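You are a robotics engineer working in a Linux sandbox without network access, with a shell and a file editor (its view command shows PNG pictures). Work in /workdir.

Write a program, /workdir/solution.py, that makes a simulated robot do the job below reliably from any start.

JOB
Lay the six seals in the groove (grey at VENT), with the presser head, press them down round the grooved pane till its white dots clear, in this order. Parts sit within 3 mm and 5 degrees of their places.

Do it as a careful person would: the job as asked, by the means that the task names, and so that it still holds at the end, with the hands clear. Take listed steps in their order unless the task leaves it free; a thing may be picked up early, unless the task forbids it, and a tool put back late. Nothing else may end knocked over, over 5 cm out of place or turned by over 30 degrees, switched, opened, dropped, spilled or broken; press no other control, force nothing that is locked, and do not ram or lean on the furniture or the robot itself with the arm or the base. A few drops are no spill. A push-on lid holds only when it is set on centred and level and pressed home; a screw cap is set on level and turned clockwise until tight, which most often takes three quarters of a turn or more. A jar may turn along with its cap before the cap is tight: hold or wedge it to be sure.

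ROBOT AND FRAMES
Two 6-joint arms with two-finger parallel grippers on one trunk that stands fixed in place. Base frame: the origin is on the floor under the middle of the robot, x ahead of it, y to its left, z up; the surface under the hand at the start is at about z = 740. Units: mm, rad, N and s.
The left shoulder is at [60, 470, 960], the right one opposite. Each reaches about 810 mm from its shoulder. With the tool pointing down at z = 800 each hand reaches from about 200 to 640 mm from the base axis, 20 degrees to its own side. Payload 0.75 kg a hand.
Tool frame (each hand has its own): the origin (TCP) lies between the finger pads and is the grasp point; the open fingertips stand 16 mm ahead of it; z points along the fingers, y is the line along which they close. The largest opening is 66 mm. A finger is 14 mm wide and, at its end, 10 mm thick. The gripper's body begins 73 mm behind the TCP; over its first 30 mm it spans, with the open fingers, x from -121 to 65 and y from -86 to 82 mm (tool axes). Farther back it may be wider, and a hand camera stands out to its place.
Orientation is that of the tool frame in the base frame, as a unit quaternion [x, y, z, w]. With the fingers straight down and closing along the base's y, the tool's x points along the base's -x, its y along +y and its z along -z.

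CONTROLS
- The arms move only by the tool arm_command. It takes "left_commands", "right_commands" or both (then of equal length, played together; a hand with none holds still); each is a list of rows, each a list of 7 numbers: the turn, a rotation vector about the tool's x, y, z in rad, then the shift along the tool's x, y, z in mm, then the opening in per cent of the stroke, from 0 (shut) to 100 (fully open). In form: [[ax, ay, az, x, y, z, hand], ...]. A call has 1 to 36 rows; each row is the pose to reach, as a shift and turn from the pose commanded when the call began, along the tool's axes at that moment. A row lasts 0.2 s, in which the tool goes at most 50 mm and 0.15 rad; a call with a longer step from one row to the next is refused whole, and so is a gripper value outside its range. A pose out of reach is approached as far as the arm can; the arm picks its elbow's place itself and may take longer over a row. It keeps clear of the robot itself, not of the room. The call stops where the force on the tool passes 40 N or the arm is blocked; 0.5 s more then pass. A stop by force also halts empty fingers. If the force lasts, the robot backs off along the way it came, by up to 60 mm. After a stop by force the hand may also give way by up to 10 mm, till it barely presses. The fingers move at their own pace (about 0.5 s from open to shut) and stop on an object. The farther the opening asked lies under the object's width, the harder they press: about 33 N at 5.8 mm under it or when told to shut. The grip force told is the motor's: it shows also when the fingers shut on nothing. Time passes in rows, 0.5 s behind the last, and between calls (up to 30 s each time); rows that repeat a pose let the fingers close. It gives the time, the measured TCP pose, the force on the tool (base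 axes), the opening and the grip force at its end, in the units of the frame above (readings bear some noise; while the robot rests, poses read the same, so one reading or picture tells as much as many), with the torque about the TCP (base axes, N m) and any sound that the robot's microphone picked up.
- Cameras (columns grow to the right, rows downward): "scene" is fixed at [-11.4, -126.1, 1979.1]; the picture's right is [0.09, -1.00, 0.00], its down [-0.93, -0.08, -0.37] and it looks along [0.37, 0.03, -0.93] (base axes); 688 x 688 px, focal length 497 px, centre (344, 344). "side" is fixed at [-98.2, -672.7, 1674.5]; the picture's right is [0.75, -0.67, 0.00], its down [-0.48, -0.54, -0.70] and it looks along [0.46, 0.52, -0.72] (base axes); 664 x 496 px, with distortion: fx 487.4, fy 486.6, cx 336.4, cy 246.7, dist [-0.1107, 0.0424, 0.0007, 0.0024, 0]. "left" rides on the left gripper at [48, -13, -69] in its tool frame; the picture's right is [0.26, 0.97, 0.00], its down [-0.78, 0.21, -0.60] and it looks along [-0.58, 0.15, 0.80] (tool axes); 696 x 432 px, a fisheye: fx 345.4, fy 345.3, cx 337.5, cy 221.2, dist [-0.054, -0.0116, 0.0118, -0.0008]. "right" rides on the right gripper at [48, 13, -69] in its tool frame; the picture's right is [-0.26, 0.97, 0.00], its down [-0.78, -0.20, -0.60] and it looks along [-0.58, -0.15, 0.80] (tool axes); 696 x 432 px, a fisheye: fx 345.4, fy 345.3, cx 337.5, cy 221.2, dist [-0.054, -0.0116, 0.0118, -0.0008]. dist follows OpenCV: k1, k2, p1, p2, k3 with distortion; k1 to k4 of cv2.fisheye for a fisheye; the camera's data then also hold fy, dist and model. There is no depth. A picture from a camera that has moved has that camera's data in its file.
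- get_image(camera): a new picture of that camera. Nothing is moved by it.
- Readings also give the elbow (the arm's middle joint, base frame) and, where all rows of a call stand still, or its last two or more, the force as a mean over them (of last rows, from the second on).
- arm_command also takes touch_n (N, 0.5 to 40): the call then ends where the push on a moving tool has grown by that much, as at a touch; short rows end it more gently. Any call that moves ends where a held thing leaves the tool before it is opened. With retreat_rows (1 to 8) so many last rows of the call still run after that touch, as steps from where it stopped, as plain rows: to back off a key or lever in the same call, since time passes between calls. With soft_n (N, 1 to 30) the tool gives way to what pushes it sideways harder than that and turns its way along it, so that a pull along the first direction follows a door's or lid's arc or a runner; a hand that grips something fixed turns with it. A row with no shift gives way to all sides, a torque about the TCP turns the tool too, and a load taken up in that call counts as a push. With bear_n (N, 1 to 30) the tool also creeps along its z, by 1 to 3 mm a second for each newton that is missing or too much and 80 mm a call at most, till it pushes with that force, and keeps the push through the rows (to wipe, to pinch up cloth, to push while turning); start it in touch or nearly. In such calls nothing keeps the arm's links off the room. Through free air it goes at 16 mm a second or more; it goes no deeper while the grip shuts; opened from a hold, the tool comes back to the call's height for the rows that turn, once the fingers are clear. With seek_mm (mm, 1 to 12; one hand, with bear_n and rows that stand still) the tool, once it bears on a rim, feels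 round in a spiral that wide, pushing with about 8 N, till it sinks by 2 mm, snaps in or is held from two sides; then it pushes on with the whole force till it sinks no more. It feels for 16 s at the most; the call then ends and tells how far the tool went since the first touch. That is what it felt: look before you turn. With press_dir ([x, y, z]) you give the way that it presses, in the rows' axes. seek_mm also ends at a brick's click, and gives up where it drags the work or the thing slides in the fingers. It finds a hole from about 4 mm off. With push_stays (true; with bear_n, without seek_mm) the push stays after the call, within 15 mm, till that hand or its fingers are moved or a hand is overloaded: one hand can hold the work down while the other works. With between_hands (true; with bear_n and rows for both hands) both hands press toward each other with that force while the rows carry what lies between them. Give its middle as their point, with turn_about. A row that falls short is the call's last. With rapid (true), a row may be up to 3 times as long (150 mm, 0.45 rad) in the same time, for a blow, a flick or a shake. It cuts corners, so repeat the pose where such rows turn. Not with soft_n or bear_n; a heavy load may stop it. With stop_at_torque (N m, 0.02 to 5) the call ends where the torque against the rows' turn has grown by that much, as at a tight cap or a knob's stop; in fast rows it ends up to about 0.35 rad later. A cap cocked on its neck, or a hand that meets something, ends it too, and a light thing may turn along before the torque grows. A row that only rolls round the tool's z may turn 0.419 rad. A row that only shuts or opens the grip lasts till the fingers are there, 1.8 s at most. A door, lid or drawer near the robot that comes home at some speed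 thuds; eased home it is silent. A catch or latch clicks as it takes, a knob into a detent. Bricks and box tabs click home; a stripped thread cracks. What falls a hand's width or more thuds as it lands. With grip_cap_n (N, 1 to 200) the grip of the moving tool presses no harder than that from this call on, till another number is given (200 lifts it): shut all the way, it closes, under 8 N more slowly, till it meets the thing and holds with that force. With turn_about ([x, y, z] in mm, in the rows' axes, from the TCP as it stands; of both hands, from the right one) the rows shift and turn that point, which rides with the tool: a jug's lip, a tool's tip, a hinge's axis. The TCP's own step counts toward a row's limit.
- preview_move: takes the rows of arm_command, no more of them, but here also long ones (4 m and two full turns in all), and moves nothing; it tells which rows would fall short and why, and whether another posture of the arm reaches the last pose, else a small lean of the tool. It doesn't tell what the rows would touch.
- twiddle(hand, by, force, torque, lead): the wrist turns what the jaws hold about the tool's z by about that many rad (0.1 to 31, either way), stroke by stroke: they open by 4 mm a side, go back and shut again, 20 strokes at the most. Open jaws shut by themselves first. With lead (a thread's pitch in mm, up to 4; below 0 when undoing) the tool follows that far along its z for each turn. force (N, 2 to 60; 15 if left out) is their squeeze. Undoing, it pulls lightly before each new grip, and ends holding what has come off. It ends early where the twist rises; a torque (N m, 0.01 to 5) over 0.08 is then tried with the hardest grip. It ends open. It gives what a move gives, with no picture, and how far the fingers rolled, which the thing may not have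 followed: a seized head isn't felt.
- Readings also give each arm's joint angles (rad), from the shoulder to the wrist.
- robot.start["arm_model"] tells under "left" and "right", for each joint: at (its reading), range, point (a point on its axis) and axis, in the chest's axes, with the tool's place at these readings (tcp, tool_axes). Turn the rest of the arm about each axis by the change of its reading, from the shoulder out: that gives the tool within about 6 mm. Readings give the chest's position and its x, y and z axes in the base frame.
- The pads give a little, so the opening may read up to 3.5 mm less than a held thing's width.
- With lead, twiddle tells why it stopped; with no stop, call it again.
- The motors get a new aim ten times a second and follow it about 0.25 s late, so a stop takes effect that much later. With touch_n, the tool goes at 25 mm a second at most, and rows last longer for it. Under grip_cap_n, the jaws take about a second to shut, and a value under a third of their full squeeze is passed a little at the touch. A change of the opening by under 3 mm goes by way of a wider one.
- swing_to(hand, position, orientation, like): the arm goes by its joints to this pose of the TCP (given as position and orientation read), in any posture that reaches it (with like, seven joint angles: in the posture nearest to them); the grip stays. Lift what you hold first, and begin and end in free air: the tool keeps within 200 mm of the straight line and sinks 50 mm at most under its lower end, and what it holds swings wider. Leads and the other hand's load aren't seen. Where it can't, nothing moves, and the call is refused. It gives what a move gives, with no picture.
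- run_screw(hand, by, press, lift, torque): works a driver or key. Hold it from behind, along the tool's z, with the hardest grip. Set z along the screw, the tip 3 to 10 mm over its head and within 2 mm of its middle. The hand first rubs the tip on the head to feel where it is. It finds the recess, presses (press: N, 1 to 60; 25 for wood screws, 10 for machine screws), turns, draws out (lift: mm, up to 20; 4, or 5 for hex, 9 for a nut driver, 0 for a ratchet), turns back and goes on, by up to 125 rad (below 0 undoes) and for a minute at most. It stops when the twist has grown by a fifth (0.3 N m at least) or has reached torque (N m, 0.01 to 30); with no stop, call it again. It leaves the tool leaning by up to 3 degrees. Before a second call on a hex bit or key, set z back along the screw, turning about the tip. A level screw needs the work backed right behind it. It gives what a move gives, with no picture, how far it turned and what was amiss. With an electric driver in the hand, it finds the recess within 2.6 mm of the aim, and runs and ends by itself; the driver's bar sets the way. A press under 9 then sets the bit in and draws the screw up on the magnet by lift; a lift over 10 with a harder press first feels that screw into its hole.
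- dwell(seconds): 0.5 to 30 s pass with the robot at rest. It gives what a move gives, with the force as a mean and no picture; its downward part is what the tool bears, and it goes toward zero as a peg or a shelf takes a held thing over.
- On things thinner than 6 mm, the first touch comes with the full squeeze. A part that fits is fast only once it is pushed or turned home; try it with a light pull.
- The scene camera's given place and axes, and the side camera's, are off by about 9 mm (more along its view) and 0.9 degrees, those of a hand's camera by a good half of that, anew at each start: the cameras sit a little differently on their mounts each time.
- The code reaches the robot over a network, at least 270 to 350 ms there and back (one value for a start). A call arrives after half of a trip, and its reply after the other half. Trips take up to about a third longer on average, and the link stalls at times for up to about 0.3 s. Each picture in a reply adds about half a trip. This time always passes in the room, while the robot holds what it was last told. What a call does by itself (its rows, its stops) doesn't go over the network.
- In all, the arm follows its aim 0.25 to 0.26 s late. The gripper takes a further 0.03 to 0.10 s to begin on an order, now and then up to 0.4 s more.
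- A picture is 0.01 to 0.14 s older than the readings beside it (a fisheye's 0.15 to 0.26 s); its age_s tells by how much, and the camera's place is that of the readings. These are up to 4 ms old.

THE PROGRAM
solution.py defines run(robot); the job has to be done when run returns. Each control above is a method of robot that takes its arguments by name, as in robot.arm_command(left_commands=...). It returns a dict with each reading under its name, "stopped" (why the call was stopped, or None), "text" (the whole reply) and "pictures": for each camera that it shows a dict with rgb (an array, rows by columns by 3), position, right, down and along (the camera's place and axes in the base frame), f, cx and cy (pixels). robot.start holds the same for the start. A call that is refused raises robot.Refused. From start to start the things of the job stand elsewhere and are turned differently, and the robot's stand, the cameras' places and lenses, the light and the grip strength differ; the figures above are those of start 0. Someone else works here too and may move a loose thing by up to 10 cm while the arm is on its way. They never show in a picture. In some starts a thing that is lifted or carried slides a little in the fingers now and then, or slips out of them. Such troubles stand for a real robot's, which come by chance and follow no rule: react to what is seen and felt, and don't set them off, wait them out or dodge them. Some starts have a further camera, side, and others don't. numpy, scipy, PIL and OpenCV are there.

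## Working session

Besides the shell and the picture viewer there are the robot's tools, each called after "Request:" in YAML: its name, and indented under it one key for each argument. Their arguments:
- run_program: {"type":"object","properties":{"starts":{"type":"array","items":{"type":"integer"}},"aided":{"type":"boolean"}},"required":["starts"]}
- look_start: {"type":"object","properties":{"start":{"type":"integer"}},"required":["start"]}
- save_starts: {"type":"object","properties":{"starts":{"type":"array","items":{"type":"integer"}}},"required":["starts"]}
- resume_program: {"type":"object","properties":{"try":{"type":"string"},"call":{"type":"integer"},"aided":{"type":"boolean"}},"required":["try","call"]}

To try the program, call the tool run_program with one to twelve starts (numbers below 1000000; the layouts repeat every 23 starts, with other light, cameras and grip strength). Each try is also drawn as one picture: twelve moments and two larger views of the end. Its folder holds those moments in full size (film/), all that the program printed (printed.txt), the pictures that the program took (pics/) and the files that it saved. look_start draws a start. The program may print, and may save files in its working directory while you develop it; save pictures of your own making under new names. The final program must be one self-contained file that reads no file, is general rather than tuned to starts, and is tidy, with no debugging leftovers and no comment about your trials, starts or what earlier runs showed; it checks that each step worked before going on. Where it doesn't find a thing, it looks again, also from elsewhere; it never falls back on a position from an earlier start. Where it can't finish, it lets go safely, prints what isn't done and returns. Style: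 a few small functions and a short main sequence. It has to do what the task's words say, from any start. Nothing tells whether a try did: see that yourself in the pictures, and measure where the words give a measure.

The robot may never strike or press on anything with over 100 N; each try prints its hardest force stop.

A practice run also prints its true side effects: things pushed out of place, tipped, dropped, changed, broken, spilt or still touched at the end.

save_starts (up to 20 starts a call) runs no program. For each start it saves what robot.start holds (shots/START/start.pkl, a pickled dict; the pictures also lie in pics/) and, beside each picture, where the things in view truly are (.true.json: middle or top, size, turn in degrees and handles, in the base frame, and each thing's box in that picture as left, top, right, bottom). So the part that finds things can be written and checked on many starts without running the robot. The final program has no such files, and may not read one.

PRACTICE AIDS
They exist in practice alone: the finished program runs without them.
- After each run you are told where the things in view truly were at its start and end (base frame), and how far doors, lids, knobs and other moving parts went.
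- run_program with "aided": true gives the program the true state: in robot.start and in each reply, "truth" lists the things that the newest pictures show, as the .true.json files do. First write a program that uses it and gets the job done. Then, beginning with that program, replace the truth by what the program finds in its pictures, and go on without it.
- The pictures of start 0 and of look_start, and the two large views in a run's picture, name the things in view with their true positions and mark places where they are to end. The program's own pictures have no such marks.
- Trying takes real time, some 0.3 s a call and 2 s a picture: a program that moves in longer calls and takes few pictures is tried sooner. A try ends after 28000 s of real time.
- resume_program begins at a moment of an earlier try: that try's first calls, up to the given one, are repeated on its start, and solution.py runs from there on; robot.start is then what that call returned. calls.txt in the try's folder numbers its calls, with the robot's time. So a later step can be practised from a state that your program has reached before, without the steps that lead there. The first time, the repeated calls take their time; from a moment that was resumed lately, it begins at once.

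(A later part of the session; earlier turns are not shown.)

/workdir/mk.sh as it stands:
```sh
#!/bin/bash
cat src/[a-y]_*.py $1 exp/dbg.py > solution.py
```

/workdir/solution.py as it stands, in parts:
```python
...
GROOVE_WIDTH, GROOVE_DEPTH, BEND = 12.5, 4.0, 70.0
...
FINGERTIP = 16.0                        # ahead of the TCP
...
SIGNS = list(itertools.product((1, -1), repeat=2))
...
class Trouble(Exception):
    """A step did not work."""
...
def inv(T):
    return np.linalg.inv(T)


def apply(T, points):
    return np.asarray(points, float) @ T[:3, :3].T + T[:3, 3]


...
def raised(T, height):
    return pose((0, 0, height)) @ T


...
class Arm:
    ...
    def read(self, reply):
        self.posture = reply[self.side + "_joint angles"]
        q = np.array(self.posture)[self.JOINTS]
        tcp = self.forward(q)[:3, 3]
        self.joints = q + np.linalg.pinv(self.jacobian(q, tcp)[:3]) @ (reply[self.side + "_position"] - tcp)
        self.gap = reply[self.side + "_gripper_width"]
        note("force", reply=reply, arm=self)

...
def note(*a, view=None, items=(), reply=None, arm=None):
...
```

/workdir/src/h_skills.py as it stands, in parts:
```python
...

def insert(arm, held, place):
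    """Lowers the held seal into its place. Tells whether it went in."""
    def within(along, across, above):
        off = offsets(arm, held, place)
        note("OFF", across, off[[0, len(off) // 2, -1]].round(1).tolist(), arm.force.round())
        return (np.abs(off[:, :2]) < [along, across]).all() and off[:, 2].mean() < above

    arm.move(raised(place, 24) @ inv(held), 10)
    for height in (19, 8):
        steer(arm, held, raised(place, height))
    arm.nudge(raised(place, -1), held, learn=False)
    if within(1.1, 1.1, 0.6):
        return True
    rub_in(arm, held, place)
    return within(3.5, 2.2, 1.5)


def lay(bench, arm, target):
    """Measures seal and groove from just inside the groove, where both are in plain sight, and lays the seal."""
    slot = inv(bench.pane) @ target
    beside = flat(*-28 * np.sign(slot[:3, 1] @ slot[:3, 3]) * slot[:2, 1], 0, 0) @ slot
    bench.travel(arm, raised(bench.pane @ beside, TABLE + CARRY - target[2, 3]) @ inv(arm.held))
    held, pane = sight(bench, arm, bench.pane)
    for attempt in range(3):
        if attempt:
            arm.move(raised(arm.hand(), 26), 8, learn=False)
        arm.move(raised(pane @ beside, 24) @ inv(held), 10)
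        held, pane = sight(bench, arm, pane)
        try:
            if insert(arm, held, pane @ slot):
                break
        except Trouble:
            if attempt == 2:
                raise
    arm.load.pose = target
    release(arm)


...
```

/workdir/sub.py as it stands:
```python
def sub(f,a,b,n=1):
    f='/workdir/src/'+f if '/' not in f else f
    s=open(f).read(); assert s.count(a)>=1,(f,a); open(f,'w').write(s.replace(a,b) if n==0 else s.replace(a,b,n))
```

```bash
cd /workdir && cat t_depth.py; cat rep.sh; ls runs | tail -40; cat exp/dbg.py
```

```text
from lib import *
import re
rows=[]
TIPS=np.array([[x,y,16] for x in (-4.7,4.7) for y in (-7,7)])
for run in sorted(sum([glob.glob('runs/%s_*'%r) for r in sys.argv[1:]],[])):
    if not os.path.exists(run+'/views.pkl'): continue
    E=runviews(run); last=None; L=open(run+'/out.txt').read().split('\n')
    for i,l in enumerate(L):
        m=re.search(r'\[v(\d+)\] held',l)
        if m: last=E[int(m.group(1))]
        if 'OFF 1.10' in l:
            kind,hand,_,gap=last['extra']; T=last['items'][0][0]
            tip=apply(inv(T)@hand,TIPS)[:,2].min()
            off=np.array(eval(re.search(r'\[\[.*\]\]',l).group(0)))
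            rub='OFF 2.20' in L[i+1]; off2=np.array(eval(re.search(r'\[\[.*\]\]',L[i+1]).group(0))) if rub else None
            F=np.array(re.findall(r'\[([^\[\]]*)\]$',L[i+1] if rub else l)[0].split(),float)
            rows.append((tip,off[:,2].mean(),rub,off2[:,2].mean() if rub else np.nan,F[2],'STOP' in L[i+1],run[5:]))
rows.sort()
t=np.array([r[0] for r in rows]); print(len(t),np.percentile(t,[0,2,5,10,25,50,75,90,98,100]))
for r in rows[:22]: print('%.1f  %.1f %d %.1f F%.0f %s %s'%r)
for lo,hi in ((0,3),(3,4),(4,5),(5,6),(6,7),(7,9),(9,20)):
    s=[r for r in rows if lo<=r[0]<hi]; print(lo,hi,len(s),'rub %.2f'%np.mean([r[2] for r in s]),'fail %.2f'%np.mean([r[3]>1.5 for r in s]))
#!/bin/bash
for r in "$@"; do echo "== $r grips $(grep -c gripped $r/out.txt) offs $(grep -c 'OFF 1.10' $r/out.txt) rubs $(grep -c 'OFF 2.20' $r/out.txt) seatedmax $(grep SEATED $r/out.txt | awk '{print $6}' | sort -n | tail -3 | tr '\n' ' ') gripz $(grep gripped $r/out.txt | tr -d '[]' | awk '{print $NF}' | sort -n | sed -n '1p;$p' | tr '\n' ' ')"; grep -E "TROUBLE|SOUND|Error" $r/out.txt | cut -c1-130; done
035_start69
035_start70
035_start71
035_start72
035_start73
035_start75
036_start72
037_start72
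038_start72
040_start64
040_start76
040_start77
040_start78
040_start79
040_start80
040_start81
040_start82
040_start83
040_start84
040_start85
040_start86
041_start100
041_start101
041_start102
041_start103
041_start104
041_start105
041_start106
041_start107
041_start108
041_start109
041_start110
041_start111
042_start107
043_start107
044_start100
044_start107
046_start107
047_start77
047_start82
import pickle, time, traceback
np.set_printoptions(precision=2, suppress=True, linewidth=220)
_OUT=[None]; _N=[0]; _LAST={}; _VIEWS=[]
def note(*a, view=None, items=(), reply=None, arm=None):
    if reply is not None:
        arm.force=np.array(reply[arm.side+'_wrist_force']); return
    if _OUT[0] is None: _OUT[0]=open('out.txt','w')
    tag=''
    if a[0]=='TROUBLE': a=(*a,[f.name for f in traceback.extract_tb(a[1].__traceback__)][1:])
    if view is not None:
        _N[0]+=1; tag='[v%d]'%_N[0]
        _VIEWS.append(dict(n=_N[0],tag=a[0],call=_LAST.get('pic'),index=_LAST.get('npic',0)-1,camera=view.camera.copy(),hidden=np.packbits(view.hidden),truth=_LAST.get('truth'),extra=_LAST.get('extra'),
              items=[(T.copy(),ol(inv(T)@view.camera[:,3])[0]) for T,ol in items]))
    print('#%d t%.0f'%(_LAST.get('call',0),_LAST.get('t',0)),tag,*[('%.2f'%x if isinstance(x,(float,np.floating)) else x) for x in a],file=_OUT[0],flush=True)
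def true(kind,near):
    tr=[t for t in _LAST.get('truth') or [] if t['name'].startswith(kind)]
    if not tr: return ''
    t=min(tr,key=lambda t:np.linalg.norm(np.array(t['centre'][:2])-near[:2,3]))
    return 'TRUE %s yaw %s tilt %s z %s'%(t['centre'],t['yaw'],t['tilt'],t['foot_top_z'])
class Spy:
    def __init__(s,r): s._r=r; s.start=r.start; s.Refused=r.Refused
    def __getattr__(s,name):
        f=getattr(s._r,name)
        def g(**kw):
            r=f(**kw); _LAST['call']=_LAST.get('call',0)+1
            if 't' in r: _LAST['t']=r['t']
            if r.get('truth'): _LAST['truth']=r['truth']
            if name=='get_image': _LAST['pic']=(_LAST['call'],kw['camera']); _LAST['npic']=_LAST.get('npic',0)+1
            if r.get('stopped'): note('STOP',r['stopped'],r.get('left_wrist_force'),r.get('right_wrist_force'))
            if 'sound' in r.get('text','') or 'heard' in r.get('text',''): note('SOUND',[l for l in r['text'].split('\n') if 'sound' in l or 'heard' in l])
            odd=[l for l in r.get('text','').split('\n') if l.strip() and not l.startswith(('t:','left_','right_','chest','taken','left joints allow','right joints allow','stops so far'))]
            if odd and name!='get_image': note('ODD',odd,{k:v for k,v in r.items() if not k.startswith(('left_','right_','chest','truth','text','pictures'))})
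            return r
        return g
_drive=Arm.drive
def _spy_drive(self,goal,pace=40.0,bow=0.0,learn=True,**o):
    q0=self.joints
    _drive(self,goal,pace,bow,learn,**o)
    d=difference(self.hand(),self.hand(goal))
    note('   drive',self.side[0],self.hand()[:3,3].round(0),'bow',bow,'err',d[:3].round(1),(d[3:]/DEG).round(1),'way',((goal-q0)*1000).round().astype(int),'dq',((self.joints-goal)*1000).round().astype(int),'lag',((self.refine(self.joints,self.aim)-self.joints)*1000).round().astype(int),'F',self.force.round().astype(int),'w',self.gap)
Arm.drive=_spy_drive
_mh=measure_held
def measure_held(arm,view):
    _LAST['extra']=(arm.load.kind,arm.hand(),arm.held.copy(),arm.gap)
    return _mh(arm,view)
_run=run
def run(robot):
    try: _run(Spy(robot))
    except Exception:
        note(traceback.format_exc()); print(traceback.format_exc()[-600:])
    finally:
        pickle.dump(_VIEWS,open('views.pkl','wb'))
```

```bash
cd /workdir && ./rep.sh runs/040_start77 runs/047_start77 runs/040_start82 runs/047_start82 2>&1 | head -120; cat t_lag.py
```

```text
== runs/040_start77 grips 11 offs 6 rubs 4 seatedmax 0.45 0.58 0.63  gripz -1.22 2.02 
== runs/047_start77 grips 12 offs 7 rubs 4 seatedmax 3.77 3.82 4.02  gripz -2.05 2.19 
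#40 t96  TROUBLE the corner is not where it was ['seal_pane', 'lay_seals', 'lay_seal', 'fetch', 'take']
== runs/040_start82 grips 10 offs 7 rubs 3 seatedmax 0.65 0.67 0.68  gripz -1.79 1.96 
== runs/047_start82 grips 10 offs 6 rubs 2 seatedmax 0.54 0.80 0.86  gripz -1.71 1.17 
import re,sys,numpy as np,glob
np.set_printoptions(precision=1,suppress=True,linewidth=200)
def load(f,side):
    rows=[]
    for l in open(f):
        if 'drive '+side in l:
            c=int(l.split()[0][1:]); g=re.findall(r'\[([^\]]*)\]',l); a=[np.array(x.split(),float) for x in g]
            rows.append((c,a[0],a[3],a[4],a[5],a[1]))
    return rows
for f in sys.argv[1:]:
  for side in 'lr':
    R=load(f,side); sh=np.array([60,470 if side=='l' else -470])
    for j in (0,1,2):
      out=''
      for sg in (1,-1):
        d=np.array([(np.linalg.norm(p[:2]-sh),lag[j]) for c,p,way,dq,lag,err in R if (way[j]+dq[j])*sg>=3 and way[j]*sg>0 and err[2]<2.5 and p[2]<900])
        if len(d)<4: continue
        k=np.polyfit(d[:,0],d[:,1],1); out+=' | dir %d: at300 %.1f at550 %.1f sd %.1f n %d'%(sg,np.polyval(k,300),np.polyval(k,550),np.std(d[:,1]-np.polyval(k,d[:,0])),len(d))
      print(f[5:16],side,'J%d'%(j+1),out)
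```

```bash
cd /workdir && cat > t_err.py <<'E'
import re,sys,numpy as np
np.set_printoptions(precision=1,suppress=True,linewidth=200)
for f in sys.argv[1:]:
    for side in 'lr':
        R=[]
        for l in open(f+'/out.txt'):
            if 'drive '+side in l:
                a=[np.array(x.split(),float) for x in re.findall(r'\[([^\]]*)\]',l)]
                R.append(a)
        if len(R)<30: continue
        err=np.array([a[1] for a in R]); dq=np.array([a[4] for a in R]); way=np.array([a[3] for a in R])
        print(f,side,len(R),'med|err|',np.median(np.abs(err),0),'p90',np.percentile(np.abs(err),90,axis=0),'med|dq|',np.median(np.abs(dq),0), 'first', np.abs(dq[:12]).mean(0))
E
python3 t_err.py runs/040_start77 runs/047_start77 runs/040_start82 runs/047_start82; grep -E "SLOT|OFF|SEATED|gripped|PLAN" runs/047_start77/out.txt | cut -c1-190
```

```text
runs/040_start77 l 183 med|err| [0.7 0.6 1.2] p90 [2.1 1.9 4.4] med|dq| [1. 2. 3. 2. 3. 3.] first [1.9 6.8 6.1 4.9 3.5 3.7]
runs/040_start77 r 60 med|err| [0.6 1.2 1.7] p90 [ 2.   2.9 12.2] med|dq| [1.  2.  4.  4.  4.  5.5] first [ 4.9 10.9  6.5 10.6  3.3 10.2]
runs/047_start77 l 204 med|err| [0.7 0.5 1. ] p90 [1.7 1.3 3.1] med|dq| [1. 2. 3. 2. 2. 3.] first [2.  3.3 4.8 2.6 2.9 3.8]
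runs/047_start77 r 57 med|err| [0.6 0.6 0.8] p90 [1.4 1.8 4.1] med|dq| [1. 3. 4. 2. 4. 3.] first [1.1 4.3 6.3 3.  4.4 4.2]
runs/040_start82 l 205 med|err| [0.8 0.8 1.1] p90 [2.4 2.2 3.8] med|dq| [1. 2. 3. 2. 3. 3.] first [2.6 6.2 6.8 7.  3.5 5.9]
runs/040_start82 r 48 med|err| [0.8 0.9 2.3] p90 [ 1.8  3.  11.5] med|dq| [1.  5.  4.  8.5 4.  8. ] first [ 5.2 12.4  8.2 10.9  4.5 13.8]
runs/047_start82 l 188 med|err| [0.7 0.7 0.9] p90 [2.1 1.7 3.2] med|dq| [1. 2. 3. 2. 2. 3.] first [1.1 4.  3.6 1.4 3.1 2.3]
runs/047_start82 r 47 med|err| [0.6 0.9 0.9] p90 [1.5 2.1 4.5] med|dq| [1. 2. 3. 3. 2. 4.] first [1.2 4.4 3.2 3.7 3.2 4.4]
#35 t81  === SLOT 0
#38 t94  PLAN corner left 0.31 [-3.  0. 23.] lean 12.00 36.00 [524. 389. 766.]
#46 t107  === SLOT 0
#49 t118  PLAN corner left 0.31 [-3.  0. 23.] lean 12.00 36.00 [524. 389. 766.]
#55 t127  gripped 11.90 [-1.69  0.91 -1.96]
#66 t145  OFF 1.10 [[0.1, -0.3, 0.6], [-0.2, -0.4, 0.5], [-0.5, -0.2, 0.5]] [ 1. -0.  6.]
#71 t155 [v25] SEATED 0 0.44 [0.39 0.4  0.44] TRUE [507.0, 373.0, 774.0] yaw -45.0 tilt 0 z [766.0, 781.0]
#71 t155  === SLOT 1
#74 t164  PLAN corner left 0.35 [ 1. -0. 23.] lean 12.00 36.00 [524. 140. 766.]
#80 t173  gripped 11.40 [ 0.1   1.13 -1.96]
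#93 t194  OFF 1.10 [[0.4, -0.6, 1.6], [-0.2, -0.8, 1.6], [-0.8, -0.6, 1.4]] [ 0. -1.  5.]
#94 t199  OFF 2.20 [[0.3, 1.1, -2.2], [0.8, 0.3, -2.0], [0.6, -0.8, -1.9]] [-16.  13.   3.]
#99 t209 [v34] SEATED 1 0.23 [0.17 0.1  0.23] TRUE [507.0, 147.0, 774.0] yaw -135.0 tilt 0 z [766.0, 781.0]
#99 t209  === SLOT 2
#101 t214  PLAN corner left 1.85 [10.  0. 23.] lean 24.00 36.00 [385. 390. 766.]
#107 t223  gripped 11.80 [1.   0.15 0.65]
#118 t238  OFF 1.10 [[0.5, -0.3, 0.1], [0.3, -0.2, 0.3], [0.2, -0.0, -0.4]] [-9.  3.  7.]
#124 t252 [v43] SEATED 2 3.82 [3.82 2.06 0.58] TRUE [392.0, 375.0, 776.0] yaw 44.0 tilt 2 z [766.0, 786.0]
#126 t255 [v45] SEATED 2 3.77 [3.77 1.89 0.04] TRUE [392.0, 375.0, 776.0] yaw 44.0 tilt 2 z [766.0, 786.0]
#128 t259 [v47] SEATED 2 4.02 [4.02 1.99 0.28] TRUE [392.0, 375.0, 776.0] yaw 44.0 tilt 2 z [766.0, 786.0]
#131 t270  PLAN corner left 0.31 [-3.  0. 23.] lean 12.00 36.00 [384. 389. 766.]
#137 t279  gripped 11.60 [-0.16 -0.19  0.35]
#147 t290  OFF 1.10 [[-0.3, 0.3, 1.0], [-0.1, 0.3, 1.2], [0.0, 0.0, 1.0]] [ 2.  2. 10.]
#148 t295  OFF 2.20 [[-0.7, -0.2, -4.5], [-0.9, -0.1, -3.9], [-0.9, 0.1, -3.6]] [9. 1. 7.]
#154 t310 [v57] SEATED 2 0.40 [0.37 0.4  0.37] TRUE [391.0, 374.0, 774.0] yaw 44.0 tilt 0 z [766.0, 781.0]
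#154 t310  === SLOT 3
#162 t337  PLAN corner right 3.89 [-5. -0. 22.] lean 35.00 36.00 [354.   3. 740.]
#168 t347  gripped 11.40 [-0.56  0.2  -0.68]
#182 t379  PLAN corner left 0.31 [-3.  0. 23.] lean 12.00 36.00 [385. 141. 766.]
#188 t388  gripped 11.40 [ 0.51 -1.04  0.41]
#198 t402  OFF 1.10 [[0.5, 0.1, 0.7], [0.3, -0.4, 0.7], [-0.1, -0.7, 0.7]] [ 1. -1.  7.]
#199 t407  OFF 2.20 [[2.2, -0.1, -3.4], [2.2, -0.5, -3.1], [1.5, -0.7, -3.3]] [ 5. -5.  6.]
#204 t417 [v71] SEATED 3 0.43 [0.07 0.23 0.43] TRUE [391.0, 146.0, 774.0] yaw 135.0 tilt 0 z [766.0, 781.0]
#204 t417  === SLOT 4
#209 t434  PLAN straight right 3.30 [-0.  0. 22.] lean 0.00 36.00 [291.   3. 740.]
#216 t444  gripped 10.80 [ 0.26 -0.45 -0.67]
#230 t478  PLAN straight left 0.30 [-12.   0.  22.] lean 0.00 36.00 [544. 265. 766.]
#236 t487  gripped 10.70 [ 0.18  0.39 -2.05]
#251 t507  OFF 1.10 [[-0.9, -1.6, 2.0], [-0.9, -1.8, 2.0], [-0.9, -2.0, 2.0]] [ 1. -1.  6.]
#252 t512  OFF 2.20 [[0.6, -0.7, -0.9], [0.6, -0.6, -0.8], [0.6, -0.5, -0.8]] [2. 0. 8.]
#257 t521 [v84] SEATED 4 0.87 [0.87 0.65 0.68] TRUE [539.0, 260.0, 774.0] yaw 90.0 tilt 0 z [766.0, 781.0]
#257 t521  === SLOT 5
#259 t526  PLAN vent left 0.30 [-12.   0.  22.] lean 0.00 36.00 [364. 265. 766.]
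#265 t535  gripped 10.60 [ 1.23  0.7  -0.71]
#276 t552  OFF 1.10 [[0.3, -0.1, 0.1], [0.3, -0.1, 0.0], [0.3, -0.2, -0.1]] [ 2. -3.  8.]
#281 t561 [v93] SEATED 5 0.72 [0.56 0.61 0.72] TRUE [358.0, 260.0, 774.0] yaw 90.0 tilt 0 z [766.0, 781.0]
#284 t571 [v95] SEATED 0 0.56 [0.56 0.48 0.44] TRUE [507.0, 373.0, 774.0] yaw -46.0 tilt 0 z [766.0, 781.0]
#286 t576 [v97] SEATED 1 0.22 [0.17 0.12 0.22] TRUE [507.0, 147.0, 774.0] yaw -135.0 tilt 0 z [766.0, 781.0]
#289 t584 [v99] SEATED 2 0.40 [0.37 0.38 0.4 ] TRUE [391.0, 374.0, 774.0] yaw 44.0 tilt 0 z [766.0, 781.0]
#292 t595 [v101] SEATED 3 0.50 [0.03 0.26 0.5 ] TRUE [391.0, 146.0, 774.0] yaw 135.0 tilt 0 z [766.0, 781.0]
#295 t604 [v103] SEATED 4 0.70 [0.7  0.61 0.63] TRUE [539.0, 260.0, 774.0] yaw 90.0 tilt 0 z [766.0, 781.0]
#298 t613 [v105] SEATED 5 0.79 [0.7  0.68 0.79] TRUE [358.0, 260.0, 774.0] yaw 90.0 tilt 0 z [766.0, 781.0]
#303 t630  PLAN presser right 3.30 [-4. -2. 33.] lean 18.00 47.00 [312.   3. 740.]
#310 t642  gripped 31.30 [-0.44  0.03  0.76]
#324 t676  PLAN presser left 0.00 [-0.  0. 30.] lean 0.00 47.00 [539. 164. 782.]
#330 t686  gripped 31.30 [-0.07  0.11  2.19]
#433 t882  PLAN presser right 0.51 [-4. -2. 33.] lean 18.00 47.00 [ 610. -137.  740.]
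#439 t891  gripped 31.20 [1.85 0.67 0.14]
```

```bash
cd /workdir && python3 t_depth.py 034 035 040 042 043 044 046 047; cat sub.py; cat src/c_shapes.py
```

```text
263 [-2.46  1.14  3.2   4.04  4.82  5.71  6.67  7.48  8.99 13.64]
-2.5  5.3 1 5.2 F10 False 035_start73
-1.7  4.7 1 4.8 F12 False 035_start73
-1.0  3.7 1 3.6 F12 False 035_start73
0.4  3.0 1 3.1 F9 False 034_start54
0.5  2.8 1 2.8 F16 False 034_start54
0.8  2.3 1 2.0 F14 False 034_start54
2.2  5.1 1 2.0 F14 False 040_start64
2.4  4.1 1 1.5 F11 False 040_start64
2.5  0.9 1 0.6 F19 False 034_start52
2.7  1.6 1 1.7 F17 False 040_start64
2.7  2.9 1 0.6 F13 False 040_start64
2.8  1.2 1 0.6 F10 False 034_start58
3.0  2.7 1 0.4 F12 False 040_start79
3.2  1.0 1 -0.0 F12 False 034_start56
3.3  0.9 1 0.7 F17 False 034_start52
3.4  0.4 0 nan F8 False 034_start52
3.4  2.0 1 -0.8 F8 False 047_start77
3.4  2.5 1 0.5 F17 False 040_start76
3.5  1.0 1 -0.3 F8 False 035_start70
3.6  1.9 1 -0.3 F14 False 034_start53
3.6  0.1 0 nan F6 False 034_start55
3.7  0.0 0 nan F3 False 034_start51
0 3 9 rub 1.00 fail 0.67
3 4 14 rub 0.71 fail 0.00
4 5 49 rub 0.47 fail 0.02
5 6 76 rub 0.47 fail 0.01
6 7 64 rub 0.39 fail 0.00
7 9 42 rub 0.43 fail 0.05
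9 20 6 rub 0.67 fail 0.00
def sub(f,a,b,n=1):
    f='/workdir/src/'+f if '/' not in f else f
    s=open(f).read(); assert s.count(a)>=1,(f,a); open(f,'w').write(s.replace(a,b) if n==0 else s.replace(a,b,n))
# ---------------------------------------------------------------- shapes
# An outline is: points, tangents, outward directions, and a colour mix that is higher inside.

ORANGE, WHITE, DARK = np.array([1.0, 0, -1]), np.array([0, 0, 1.0]), np.array([-1.0, 0, 0])
GREY, BLUE, METAL = np.array([-1.2, -0.8, 1.7]), np.array([-1.0, 0, 0.6]), np.array([-1.0, 0, 1.3])
UP = np.array([0, 0, 1.0])
PROFILE = np.array([[5.2, 0], [6, 4.5], [6, 13], [5.3, 14.8], [3.5, SEAL_HEIGHT]])
SIDE_PROFILE = np.array([[6, 0], [SEAL_HEIGHT / 2, 1.6], [SEAL_HEIGHT / 2, 10.4], [6, 12]])     # of a seal on its side
# A finger on the tool's +y side, from its pad: three edges of its silhouette, and its hull.
FINGER_EDGES = np.array([[[3.0, 0, 16], [-3.0, 0, 16]], [[5.4, 3.0, 14], [11.1, 14.9, -14]],
                         [[-5.3, 0.1, 14], [-15.6, 3.0, -14]]])
FINGER_HULL = np.array([
    [[4.7, 0, 16], [5.1, 2.1, 16], [-4.6, 0, 16], [-4.6, 2, 16], [15.3, 5, -34], [15.3, 23.5, -34],
     [-38, 9.3, -75], [-20, 45, -75]],
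    [[16, 7, -32], [16, 35, -32], [24, 7, -41], [24, 35, -41], [24, 9, -60], [24, 45, -60],
     [-30, 10, -75], [-20, 70, -60]]])


def joined(parts):
    columns = zip(*(np.broadcast_arrays(*map(np.atleast_2d, part)) for part in parts))
    return [np.vstack(column) for column in columns]


def station(kind, s):
    """The frame s along a seal from its middle: x along it, y into its bend, z up from its foot."""
    bend = np.clip(s / BEND, -np.pi / 4, np.pi / 4) if kind == "corner" else 0.0
    return flat(BEND * np.sin(bend), BEND * (1 - np.cos(bend)), 0, bend) @ pose((s - BEND * bend, 0, 0))


STATIONS = {kind: np.array([station(kind, s) for s in np.linspace(-half, half, int(half / 1.5) + 1)])
            for kind, half in HALF_LENGTH.items()}


def make_slots():
    """The seals' places in the pane's frame, in the leaflet's order. VENT is at -x."""
    middle = GROOVE_HALF - BEND * (1 - np.sqrt(0.5))
    slots = [("corner", flat(*middle * (sx, sy), -GROOVE_DEPTH, np.arctan2(sx, -sy))) for sx, sy in SIGNS]
    return slots + [("straight", flat(GROOVE_HALF[0], 0, -GROOVE_DEPTH, np.pi / 2)),
                    ("vent", flat(-GROOVE_HALF[0], 0, -GROOVE_DEPTH, -np.pi / 2))]


SLOTS = make_slots()
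GROOVE = np.concatenate([slot @ STATIONS[kind][2:-2:2] for kind, slot in SLOTS])


def circle(count):
    angles = np.arange(count) * 2 * np.pi / count
    return np.c_[np.cos(angles), np.sin(angles), np.zeros(count)]


def pane_outline():
    """The groove's two edges, the white dots and the white dividers."""
    middle, along, inward = GROOVE[:, :3, 3], GROOVE[:, :3, 0], GROOVE[:, :3, 1]
    parts = [(middle + side * GROOVE_WIDTH / 2 * inward, along, side * inward, ORANGE) for side in (1, -1)]
    parts += [(dot + 4.5 * circle(12), np.cross(UP, circle(12)), circle(12), WHITE) for dot in DOTS.reshape(-1, 3)]
    for (kind, slot), end in itertools.product(SLOTS, (1, -1)):
        wall = slot @ station(kind, end * (HALF_LENGTH[kind] - 1))
        across = [[0, y, GROOVE_DEPTH - 0.4] for y in (-4.5, -1.5, 1.5, 4.5)]
        parts.append((apply(wall, across), wall[:3, 1], -end * wall[:3, 0], WHITE))
    return joined(parts)


PANE_OUTLINE = pane_outline()


def sections(kind, profile=PROFILE):
    """The corners of a seal's cross-section at each of its stations."""
    corners = [[0, side * y, z] for y, z in profile for side in (1, -1)]
    return np.array([apply(frame, corners) for frame in STATIONS[kind]])


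def seal_pieces(kind):
    rings = sections(kind)
    return np.concatenate([rings[:-1], rings[1:]], axis=1)


def seal_outline(kind, profile=PROFILE):
    """Gives the function that tells a seal's silhouette as seen from an eye: outer side, inner side, ends."""
    frames, rings, colour = STATIONS[kind], sections(kind, profile)[1:-1], GREY if kind == "vent" else DARK

    def outline(eye):
        along, rays = frames[1:-1, :3, 0], unit(rings - eye[:3])
        across = unit(np.cross(along, rays.mean(1)))
        spread = (rays * across[:, None]).sum(2)
        parts = [(rings[np.arange(len(rings)), (side * spread).argmax(1)], along, side * across, colour)
                 for side in (1, -1)]
        for end, frame in ((-1, frames[0]), (1, frames[-1])):
            if end * apply(inv(frame), eye[:3])[0] < 0:
                top = apply(frame, [[0, y, profile[-1, 1]] for y in np.linspace(-3, 3, 7)])
            else:
                top = apply(frame, [[0, y, profile[1, 1]] for y in np.linspace(-4, 4, 7)])
            parts.append((top, frame[:3, 1], end * frame[:3, 0], colour))
        return joined(parts)

    return outline


def presser_outline(eye):
    """The blue knob's silhouette and the top rim of the disc."""
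    ring, ahead = circle(40), unit(eye[:3] * [1, 1, 0])
    grazing = KNOB_RADIUS / max(np.hypot(*eye[:2]), KNOB_RADIUS + 1)
    facing = ring @ ahead
    near, far, rim = ring[facing > grazing + 0.1], ring[facing < grazing - 0.1], ring[facing > -0.3]
    parts = [(KNOB_RADIUS * near + DISC_TOP * UP, np.cross(UP, near), near, BLUE),
             ((KNOB_RADIUS - 0.5) * far + (KNOB_TOP - 0.5) * UP, np.cross(UP, far), far, BLUE),
             (DISC_RADIUS * rim + (DISC_TOP - 0.3) * UP, np.cross(UP, rim), rim, METAL)]
    for side in (1, -1):
        out = pose(turn=UP * side * np.arccos(grazing))[:3, :3] @ ahead
        parts.append((KNOB_RADIUS * out + np.linspace(DISC_TOP + 2, KNOB_TOP - 3, 14)[:, None] * UP, UP, out, BLUE))
    return joined(parts)


def finger_outline(gap):
    parts = []
    for side in (1, -1):
        for (a, b), outward in zip((FINGER_EDGES + [0, gap / 2, 0]) * [1, side, 1], (-1, 1, -1)):
            points = np.linspace(a, b, 4 + int(np.linalg.norm(b - a) / 3))
            parts.append((points, unit(b - a), [0, outward * side, max(outward, 0)], DARK))
    return lambda eye: joined(parts)


def finger_pieces(gap):
    return np.concatenate([(FINGER_HULL + [0, gap / 2, 0]) * [1, side, 1] for side in (1, -1)])


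def hand_points(gap):
    """Points on the fingers, the gripper's body and the camera, to keep them clear of things."""
    finger = [[x * (7 + 0.25 * rise), side * (gap / 2 + y * (10 + 0.27 * rise)), FINGERTIP - rise]
              for rise in (0, 5, 10, 15, 20, 25, 30, 36, 42, 50, 65)
              for x in (-1, 0, 1) for y in (0, 1) for side in (1, -1)]
    body = [[x, y, z] for x in np.linspace(-121, 65, 7) for y in np.linspace(-86, 82, 7) for z in (-73, -105)
            if min(abs(x), abs(y)) < 36]
    return np.array(finger + body + [[x, y, -55] for x in (30, 70) for y in (-30, 0, 30)])


def width_of(kind):
    return 2 * (KNOB_RADIUS if kind == "presser" else PROFILE[:, 0].max())


def outline_of(kind, on_side=False):
    return presser_outline if kind == "presser" else seal_outline(kind, SIDE_PROFILE if on_side else PROFILE)


def pieces_of(kind):
    if kind != "presser":
        return seal_pieces(kind)
    return np.array([np.vstack([radius * circle(16), radius * circle(16) + top * UP])
                     for radius, top in ((DISC_RADIUS, DISC_TOP), (KNOB_RADIUS, KNOB_TOP))])


PANE_SLAB = np.array([np.vstack([apply(frame, [0, -PANE_RIM, z]) for frame in GROOVE for z in (0, -9)])])
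```

```bash
cd /workdir && cp -r src src_bak7 && python3 - <<'E'
from sub import sub
sub('h_skills.py','''def insert(arm, held, place):
    """Lowers the held seal into its place. Tells whether it went in."""
''','''def short_of_glass(held, place):
    """The place, raised as far as a low grip needs to keep the fingertips from bearing on the glass."""
    tips = apply(inv(held), [[4.7 * sx, 7 * sy, FINGERTIP] for sx, sy in SIGNS])[:, 2].min()
    note("TIPS", tips)
    if tips < 0.5:
        raise Trouble("the fingers hold the seal too low to set it in the groove")
    return raised(place, max(0, GROOVE_DEPTH - 1 - tips))


def insert(arm, held, place):
    """Lowers the held seal into its place. Tells whether it went in."""
''')
sub('h_skills.py','''            if insert(arm, held, pane @ slot):''','''            if insert(arm, held, short_of_glass(held, pane @ slot)):''')
E
cat exp/none.py; ls exp
cat > exp/deep.py <<'E'
_seal_grip=seal_grip
def seal_grip(kind,s,heading,lean):
    return raised(_seal_grip(kind,s,heading,lean),-3.8)
_clear=clearance
def clearance(heights,points): return _clear(heights,points)+3.8
E
./mk.sh exp/deep.py; python3 -c "import ast;ast.parse(open('solution.py').read())"
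```

```text
base.py
base2.py
dbg.py
e1.py
e10.py
e10b.py
e11.py
e12.py
e13.py
e14.py
e15.py
e16.py
e16a.py
e16b.py
e17.py
e17a.py
e18.py
e19.py
e2.py
e20.py
e3.py
e4.py
e5.py
e6.py
e7.py
e8.py
e8b.py
e9.py
e9b.py
none.py
res.py
state.py
```

Request:
run_program:
  starts: [107,54]
  aided: true

```text
start 107: the program ran to its end; ended at 857 s after 407 calls; force stops 0; side effects: none; picture: runs/048_start107/film.png
truly, at the start (base frame, mm): corner seal middle [472.0, 92.0, 748.0], turned 96.0 degrees; corner seal middle [472.0, 574.0, 748.0], turned 82.0 degrees; corner seal middle [253.0, 483.0, 748.0], turned -162.0 degrees; corner seal middle [289.0, 4.0, 748.0], turned -179.0 degrees; straight seal middle [331.0, -46.0, 748.0], turned -9.0 degrees; vent seal middle [243.0, 678.0, 748.0], turned -171.0 degrees; presser head middle [603.0, -82.0, 769.0], turned -17.0 degrees; grooved pane middle [343.0, 295.0, 766.0], turned -90.0 degrees; seal leaflet middle [691.0, 295.0, 873.0], turned -90.0 degrees
truly, at the end (base frame, mm): corner seal middle [401.0, 183.0, 774.0], turned -135.0 degrees; corner seal middle [401.0, 408.0, 774.0], turned -45.0 degrees; corner seal middle [284.0, 182.0, 774.0], turned 135.0 degrees; corner seal middle [285.0, 409.0, 774.0], turned 45.0 degrees; straight seal middle [433.0, 295.0, 774.0], turned -90.0 degrees; vent seal middle [252.0, 295.0, 774.0], turned 90.0 degrees; presser head middle [611.0, -78.0, 769.0], turned -12.0 degrees; grooved pane middle [343.0, 295.0, 766.0], turned -90.0 degrees
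Trouble in seal_pane: the fingers hold the seal too low to set it in the groove
Trouble in return_presser: the presser is not where it was

start 54: the program ran to its end; ended at 1189 s after 579 calls; force stops 0; side effects: none; picture: runs/048_start54/film.png
truly, at the start (base frame, mm): corner seal middle [539.0, -15.0, 748.0], turned -178.0 degrees; corner seal middle [614.0, 610.0, 748.0], turned 122.0 degrees; corner seal middle [366.0, 469.0, 748.0], turned 27.0 degrees; corner seal middle [374.0, 51.0, 748.0], turned 144.0 degrees; straight seal middle [425.0, -99.0, 748.0], turned 5.0 degrees; vent seal middle [374.0, 625.0, 748.0], turned -147.0 degrees; presser head middle [602.0, -143.0, 769.0], turned 165.0 degrees; grooved pane middle [449.0, 260.0, 766.0], turned -90.0 degrees; seal leaflet middle [797.0, 260.0, 873.0], turned -90.0 degrees
truly, at the end (base frame, mm): corner seal middle [391.0, 147.0, 774.0], turned 135.0 degrees; corner seal middle [506.0, 146.0, 774.0], turned -136.0 degrees; corner seal middle [507.0, 373.0, 774.0], turned -46.0 degrees; corner seal middle [391.0, 373.0, 774.0], turned 45.0 degrees; straight seal middle [539.0, 259.0, 774.0], turned -90.0 degrees; vent seal middle [359.0, 260.0, 774.0], turned 90.0 degrees; presser head middle [603.0, -143.0, 769.0], turned 167.0 degrees; grooved pane middle [449.0, 260.0, 766.0], turned -90.0 degrees
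Trouble in seal_pane: the fingers hold the seal too low to set it in the groove
Trouble in seal_pane: the fingers missed the corner
Trouble in seal_pane: the fingers hold the seal too low to set it in the groove
```

```bash
cd /workdir; for r in runs/048_*; do echo == $r; grep -E "TIPS|OFF|SEATED|gripped|TROUBLE|SOUND" $r/out.txt | grep -v "SEATED . 0\." | cut -c1-150; done
```

```text
== runs/048_start107
#42 t103  gripped 11.80 [ 0.58  0.31 -2.36]
#49 t117  TIPS -0.00
#52 t122  TIPS 0.13
#55 t127  TIPS -0.04
#55 t127  TROUBLE the fingers hold the seal too low to set it in the groove ['seal_pane', 'lay_seals', 'lay_seal', 'lay', 'short_of_glass']
#76 t177  gripped 12.30 [ 0.71  0.43 -1.58]
#83 t190  TIPS 1.72
#87 t197  OFF 1.10 [[-0.2, 0.1, 0.5], [-0.1, 0.1, 0.4], [-0.1, 0.0, 0.8]] [-11.   2.   5.]
#101 t226  gripped 12.10 [-0.38 -0.53 -0.99]
#107 t236  TIPS 0.94
#112 t243  OFF 1.10 [[0.7, -1.5, 1.3], [-0.5, -1.6, 1.0], [-1.5, -0.7, 0.4]] [ 1. -2.  3.]
#113 t249  OFF 2.20 [[0.5, 0.1, -0.4], [0.2, -0.8, -0.1], [-0.6, -1.2, -0.2]] [-4.  4.  7.]
#127 t276  gripped 12.10 [ 0.18  0.79 -2.11]
#134 t288  TIPS -0.25
#137 t293  TIPS -0.23
#140 t298  TIPS 0.74
#147 t308  OFF 1.10 [[1.4, 0.1, -0.4], [1.1, -0.8, 0.1], [0.2, -1.3, 0.0]] [-4.  2.  5.]
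#148 t313  OFF 2.20 [[-0.8, -0.3, 0.4], [-0.7, 0.5, -0.3], [-0.1, 1.0, -0.5]] [-4. -0. 13.]
#162 t350  gripped 11.60 [-0.41 -0.05  1.47]
#168 t359  TIPS 3.56
#173 t366  OFF 1.10 [[0.4, 0.3, -0.3], [0.5, 0.1, -0.5], [0.5, -0.1, -0.4]] [ 2. -2.  4.]
#188 t391  gripped 11.30 [-0.15 -0.66  1.49]
#194 t400  TIPS 4.03
#199 t408  OFF 1.10 [[-0.5, 0.7, -0.6], [-0.5, 0.5, 0.2], [-0.5, 0.4, 1.0]] [3. 1. 3.]
#213 t436  gripped 11.20 [-0.08  0.41 -1.12]
#219 t446  TIPS 2.73
#224 t454  OFF 1.10 [[1.0, 0.8, 0.5], [1.0, 0.3, 0.5], [1.0, -0.2, 0.5]] [-2. -0.  9.]
#247 t521 [v93] SEATED 5 1.04 [1.04 1.02 0.91] TRUE [252.0, 295.0, 774.0] yaw 90.0 tilt 0 z [766.0, 781.0]
#258 t551  gripped 30.90 [-1.75  0.34 -0.68]
#278 t596  gripped 31.50 [ 0.22 -1.03  2.79]
#383 t804  TROUBLE the presser is not where it was ['return_presser', 'fetch', 'inspect']
#395 t832  gripped 31.40 [ 1.66  0.81 -0.08]
== runs/048_start54
#45 t110  gripped 11.90 [-1.21  0.57  0.58]
#52 t126  TIPS 2.71
#57 t133  OFF 1.10 [[-0.1, -0.0, 0.4], [-0.0, 0.1, 0.4], [0.0, 0.1, 0.1]] [-5.  2.  6.]
#70 t159  gripped 12.00 [-1.44 -0.01 -1.59]
#76 t168  TIPS 1.59
#88 t184  OFF 1.10 [[0.3, -1.7, 1.0], [-1.0, -1.5, 1.1], [-1.8, -0.5, 1.0]] [ 3. -0.  6.]
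#89 t189  OFF 2.20 [[0.9, 0.2, -0.2], [0.6, -0.8, 0.2], [-0.3, -1.4, 0.2]] [-12.   9.   7.]
#102 t213  gripped 12.10 [ 1.04 -0.41 -1.67]
#108 t222  TIPS 0.64
#115 t231  OFF 1.10 [[0.0, 0.2, 0.1], [0.2, 0.3, 0.1], [0.4, 0.2, 0.2]] [ 0. -1. 14.]
#131 t271  gripped 12.00 [-0.05 -0.61 -0.37]
#151 t315  gripped 11.70 [-1.42  2.17 -2.41]
#157 t325  TIPS -0.18
#160 t330  TIPS -0.19
#163 t335  TIPS -0.27
#163 t335  TROUBLE the fingers hold the seal too low to set it in the groove ['seal_pane', 'lay_seals', 'lay_seal', 'lay', 'short_of_glass']
#186 t386  gripped 10.90 [-0.39  0.2  -1.17]
#192 t396  TIPS 0.80
#201 t408  OFF 1.10 [[1.1, 1.1, 2.4], [1.5, 0.0, 3.0], [1.1, -1.1, 3.6]] [-1.  0.  7.]
#202 t414  OFF 2.20 [[1.4, -0.2, 0.3], [1.3, -0.2, 0.2], [1.1, -0.1, 0.1]] [ 4. -4. 16.]
#207 t423 [v66] SEATED 3 2.46 [0.71 0.75 2.46] TRUE [392.0, 146.0, 775.0] yaw 137.0 tilt 4 z [765.0, 786.0]
#209 t426 [v68] SEATED 3 2.84 [0.72 0.84 2.84] TRUE [392.0, 146.0, 775.0] yaw 137.0 tilt 4 z [765.0, 786.0]
#211 t430 [v70] SEATED 3 2.41 [0.91 0.83 2.41] TRUE [392.0, 146.0, 775.0] yaw 137.0 tilt 4 z [765.0, 786.0]
#219 t450  gripped 23.80 [-4.02 -4.98 -0.15]
#219 t450  TROUBLE the fingers missed the corner ['seal_pane', 'lay_seals', 'lay_seal', 'fetch', 'take', 'grip']
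#238 t496  gripped 12.00 [ 0.96 -0.71  2.79]
#255 t523  gripped 11.30 [ 0.12  0.63 -0.52]
#261 t530  TIPS 1.73
#267 t540  OFF 1.10 [[1.1, 0.7, 0.8], [1.4, -0.0, 1.0], [1.0, -0.8, 1.2]] [ 1. -3.  7.]
#268 t545  OFF 2.20 [[1.7, -0.4, 0.1], [1.5, -0.3, 0.1], [1.2, -0.2, -0.1]] [ 1. -2. 13.]
#284 t582  gripped 11.10 [1.16 0.67 1.35]
#304 t626  gripped 10.90 [-0.83  0.92 -1.94]
#310 t634  TIPS -0.03
#313 t640  TIPS -0.11
#316 t645  TIPS -0.01
#316 t645  TROUBLE the fingers hold the seal too low to set it in the groove ['seal_pane', 'lay_seals', 'lay_seal', 'lay', 'short_of_glass']
#336 t691  gripped 11.20 [ 0.21 -0.06 -0.23]
#343 t704  TIPS 3.29
#351 t715  OFF 1.10 [[0.4, 2.8, 10.9], [0.4, 2.7, 10.9], [0.4, 2.6, 11.0]] [-6.  5. 21.]
#352 t720  OFF 2.20 [[0.7, -0.3, 7.8], [0.7, 0.7, 7.9], [0.6, 1.7, 7.9]] [ 5. -2. 13.]
#355 t725  TIPS 3.92
#365 t738  OFF 1.10 [[1.5, 3.1, 6.7], [1.5, 3.1, 7.0], [1.5, 3.1, 7.3]] [ 6. -2. 14.]
#366 t743  OFF 2.20 [[1.6, 4.4, 6.6], [1.6, 4.3, 6.7], [1.6, 4.2, 6.8]] [ 9. -4. 14.]
#369 t748  TIPS 5.57
#378 t759  OFF 1.10 [[0.3, -0.3, 1.6], [0.3, -0.2, 1.4], [0.3, -0.0, 1.2]] [-13.   4.   7.]
#379 t764  OFF 2.20 [[0.1, 0.3, 0.6], [0.1, 0.4, 0.2], [0.1, 0.6, -0.2]] [ 2. -1. 14.]
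#392 t789  gripped 11.40 [ 0.08 -0.64 -1.54]
#398 t799  TIPS 1.13
#404 t807  OFF 1.10 [[-1.1, -0.4, 0.5], [-1.1, -0.3, 0.4], [-1.1, -0.2, 0.3]] [-9.  6.  8.]
#405 t813  OFF 2.20 [[0.5, 1.1, -0.0], [0.5, 1.2, 0.1], [0.5, 1.4, 0.3]] [-6.  4. 13.]
#438 t904  gripped 31.10 [0.44 0.06 0.16]
#458 t949  gripped 31.70 [ 1.01 -1.75  2.39]
#567 t1164  gripped 31.50 [0.64 0.81 0.03]
```

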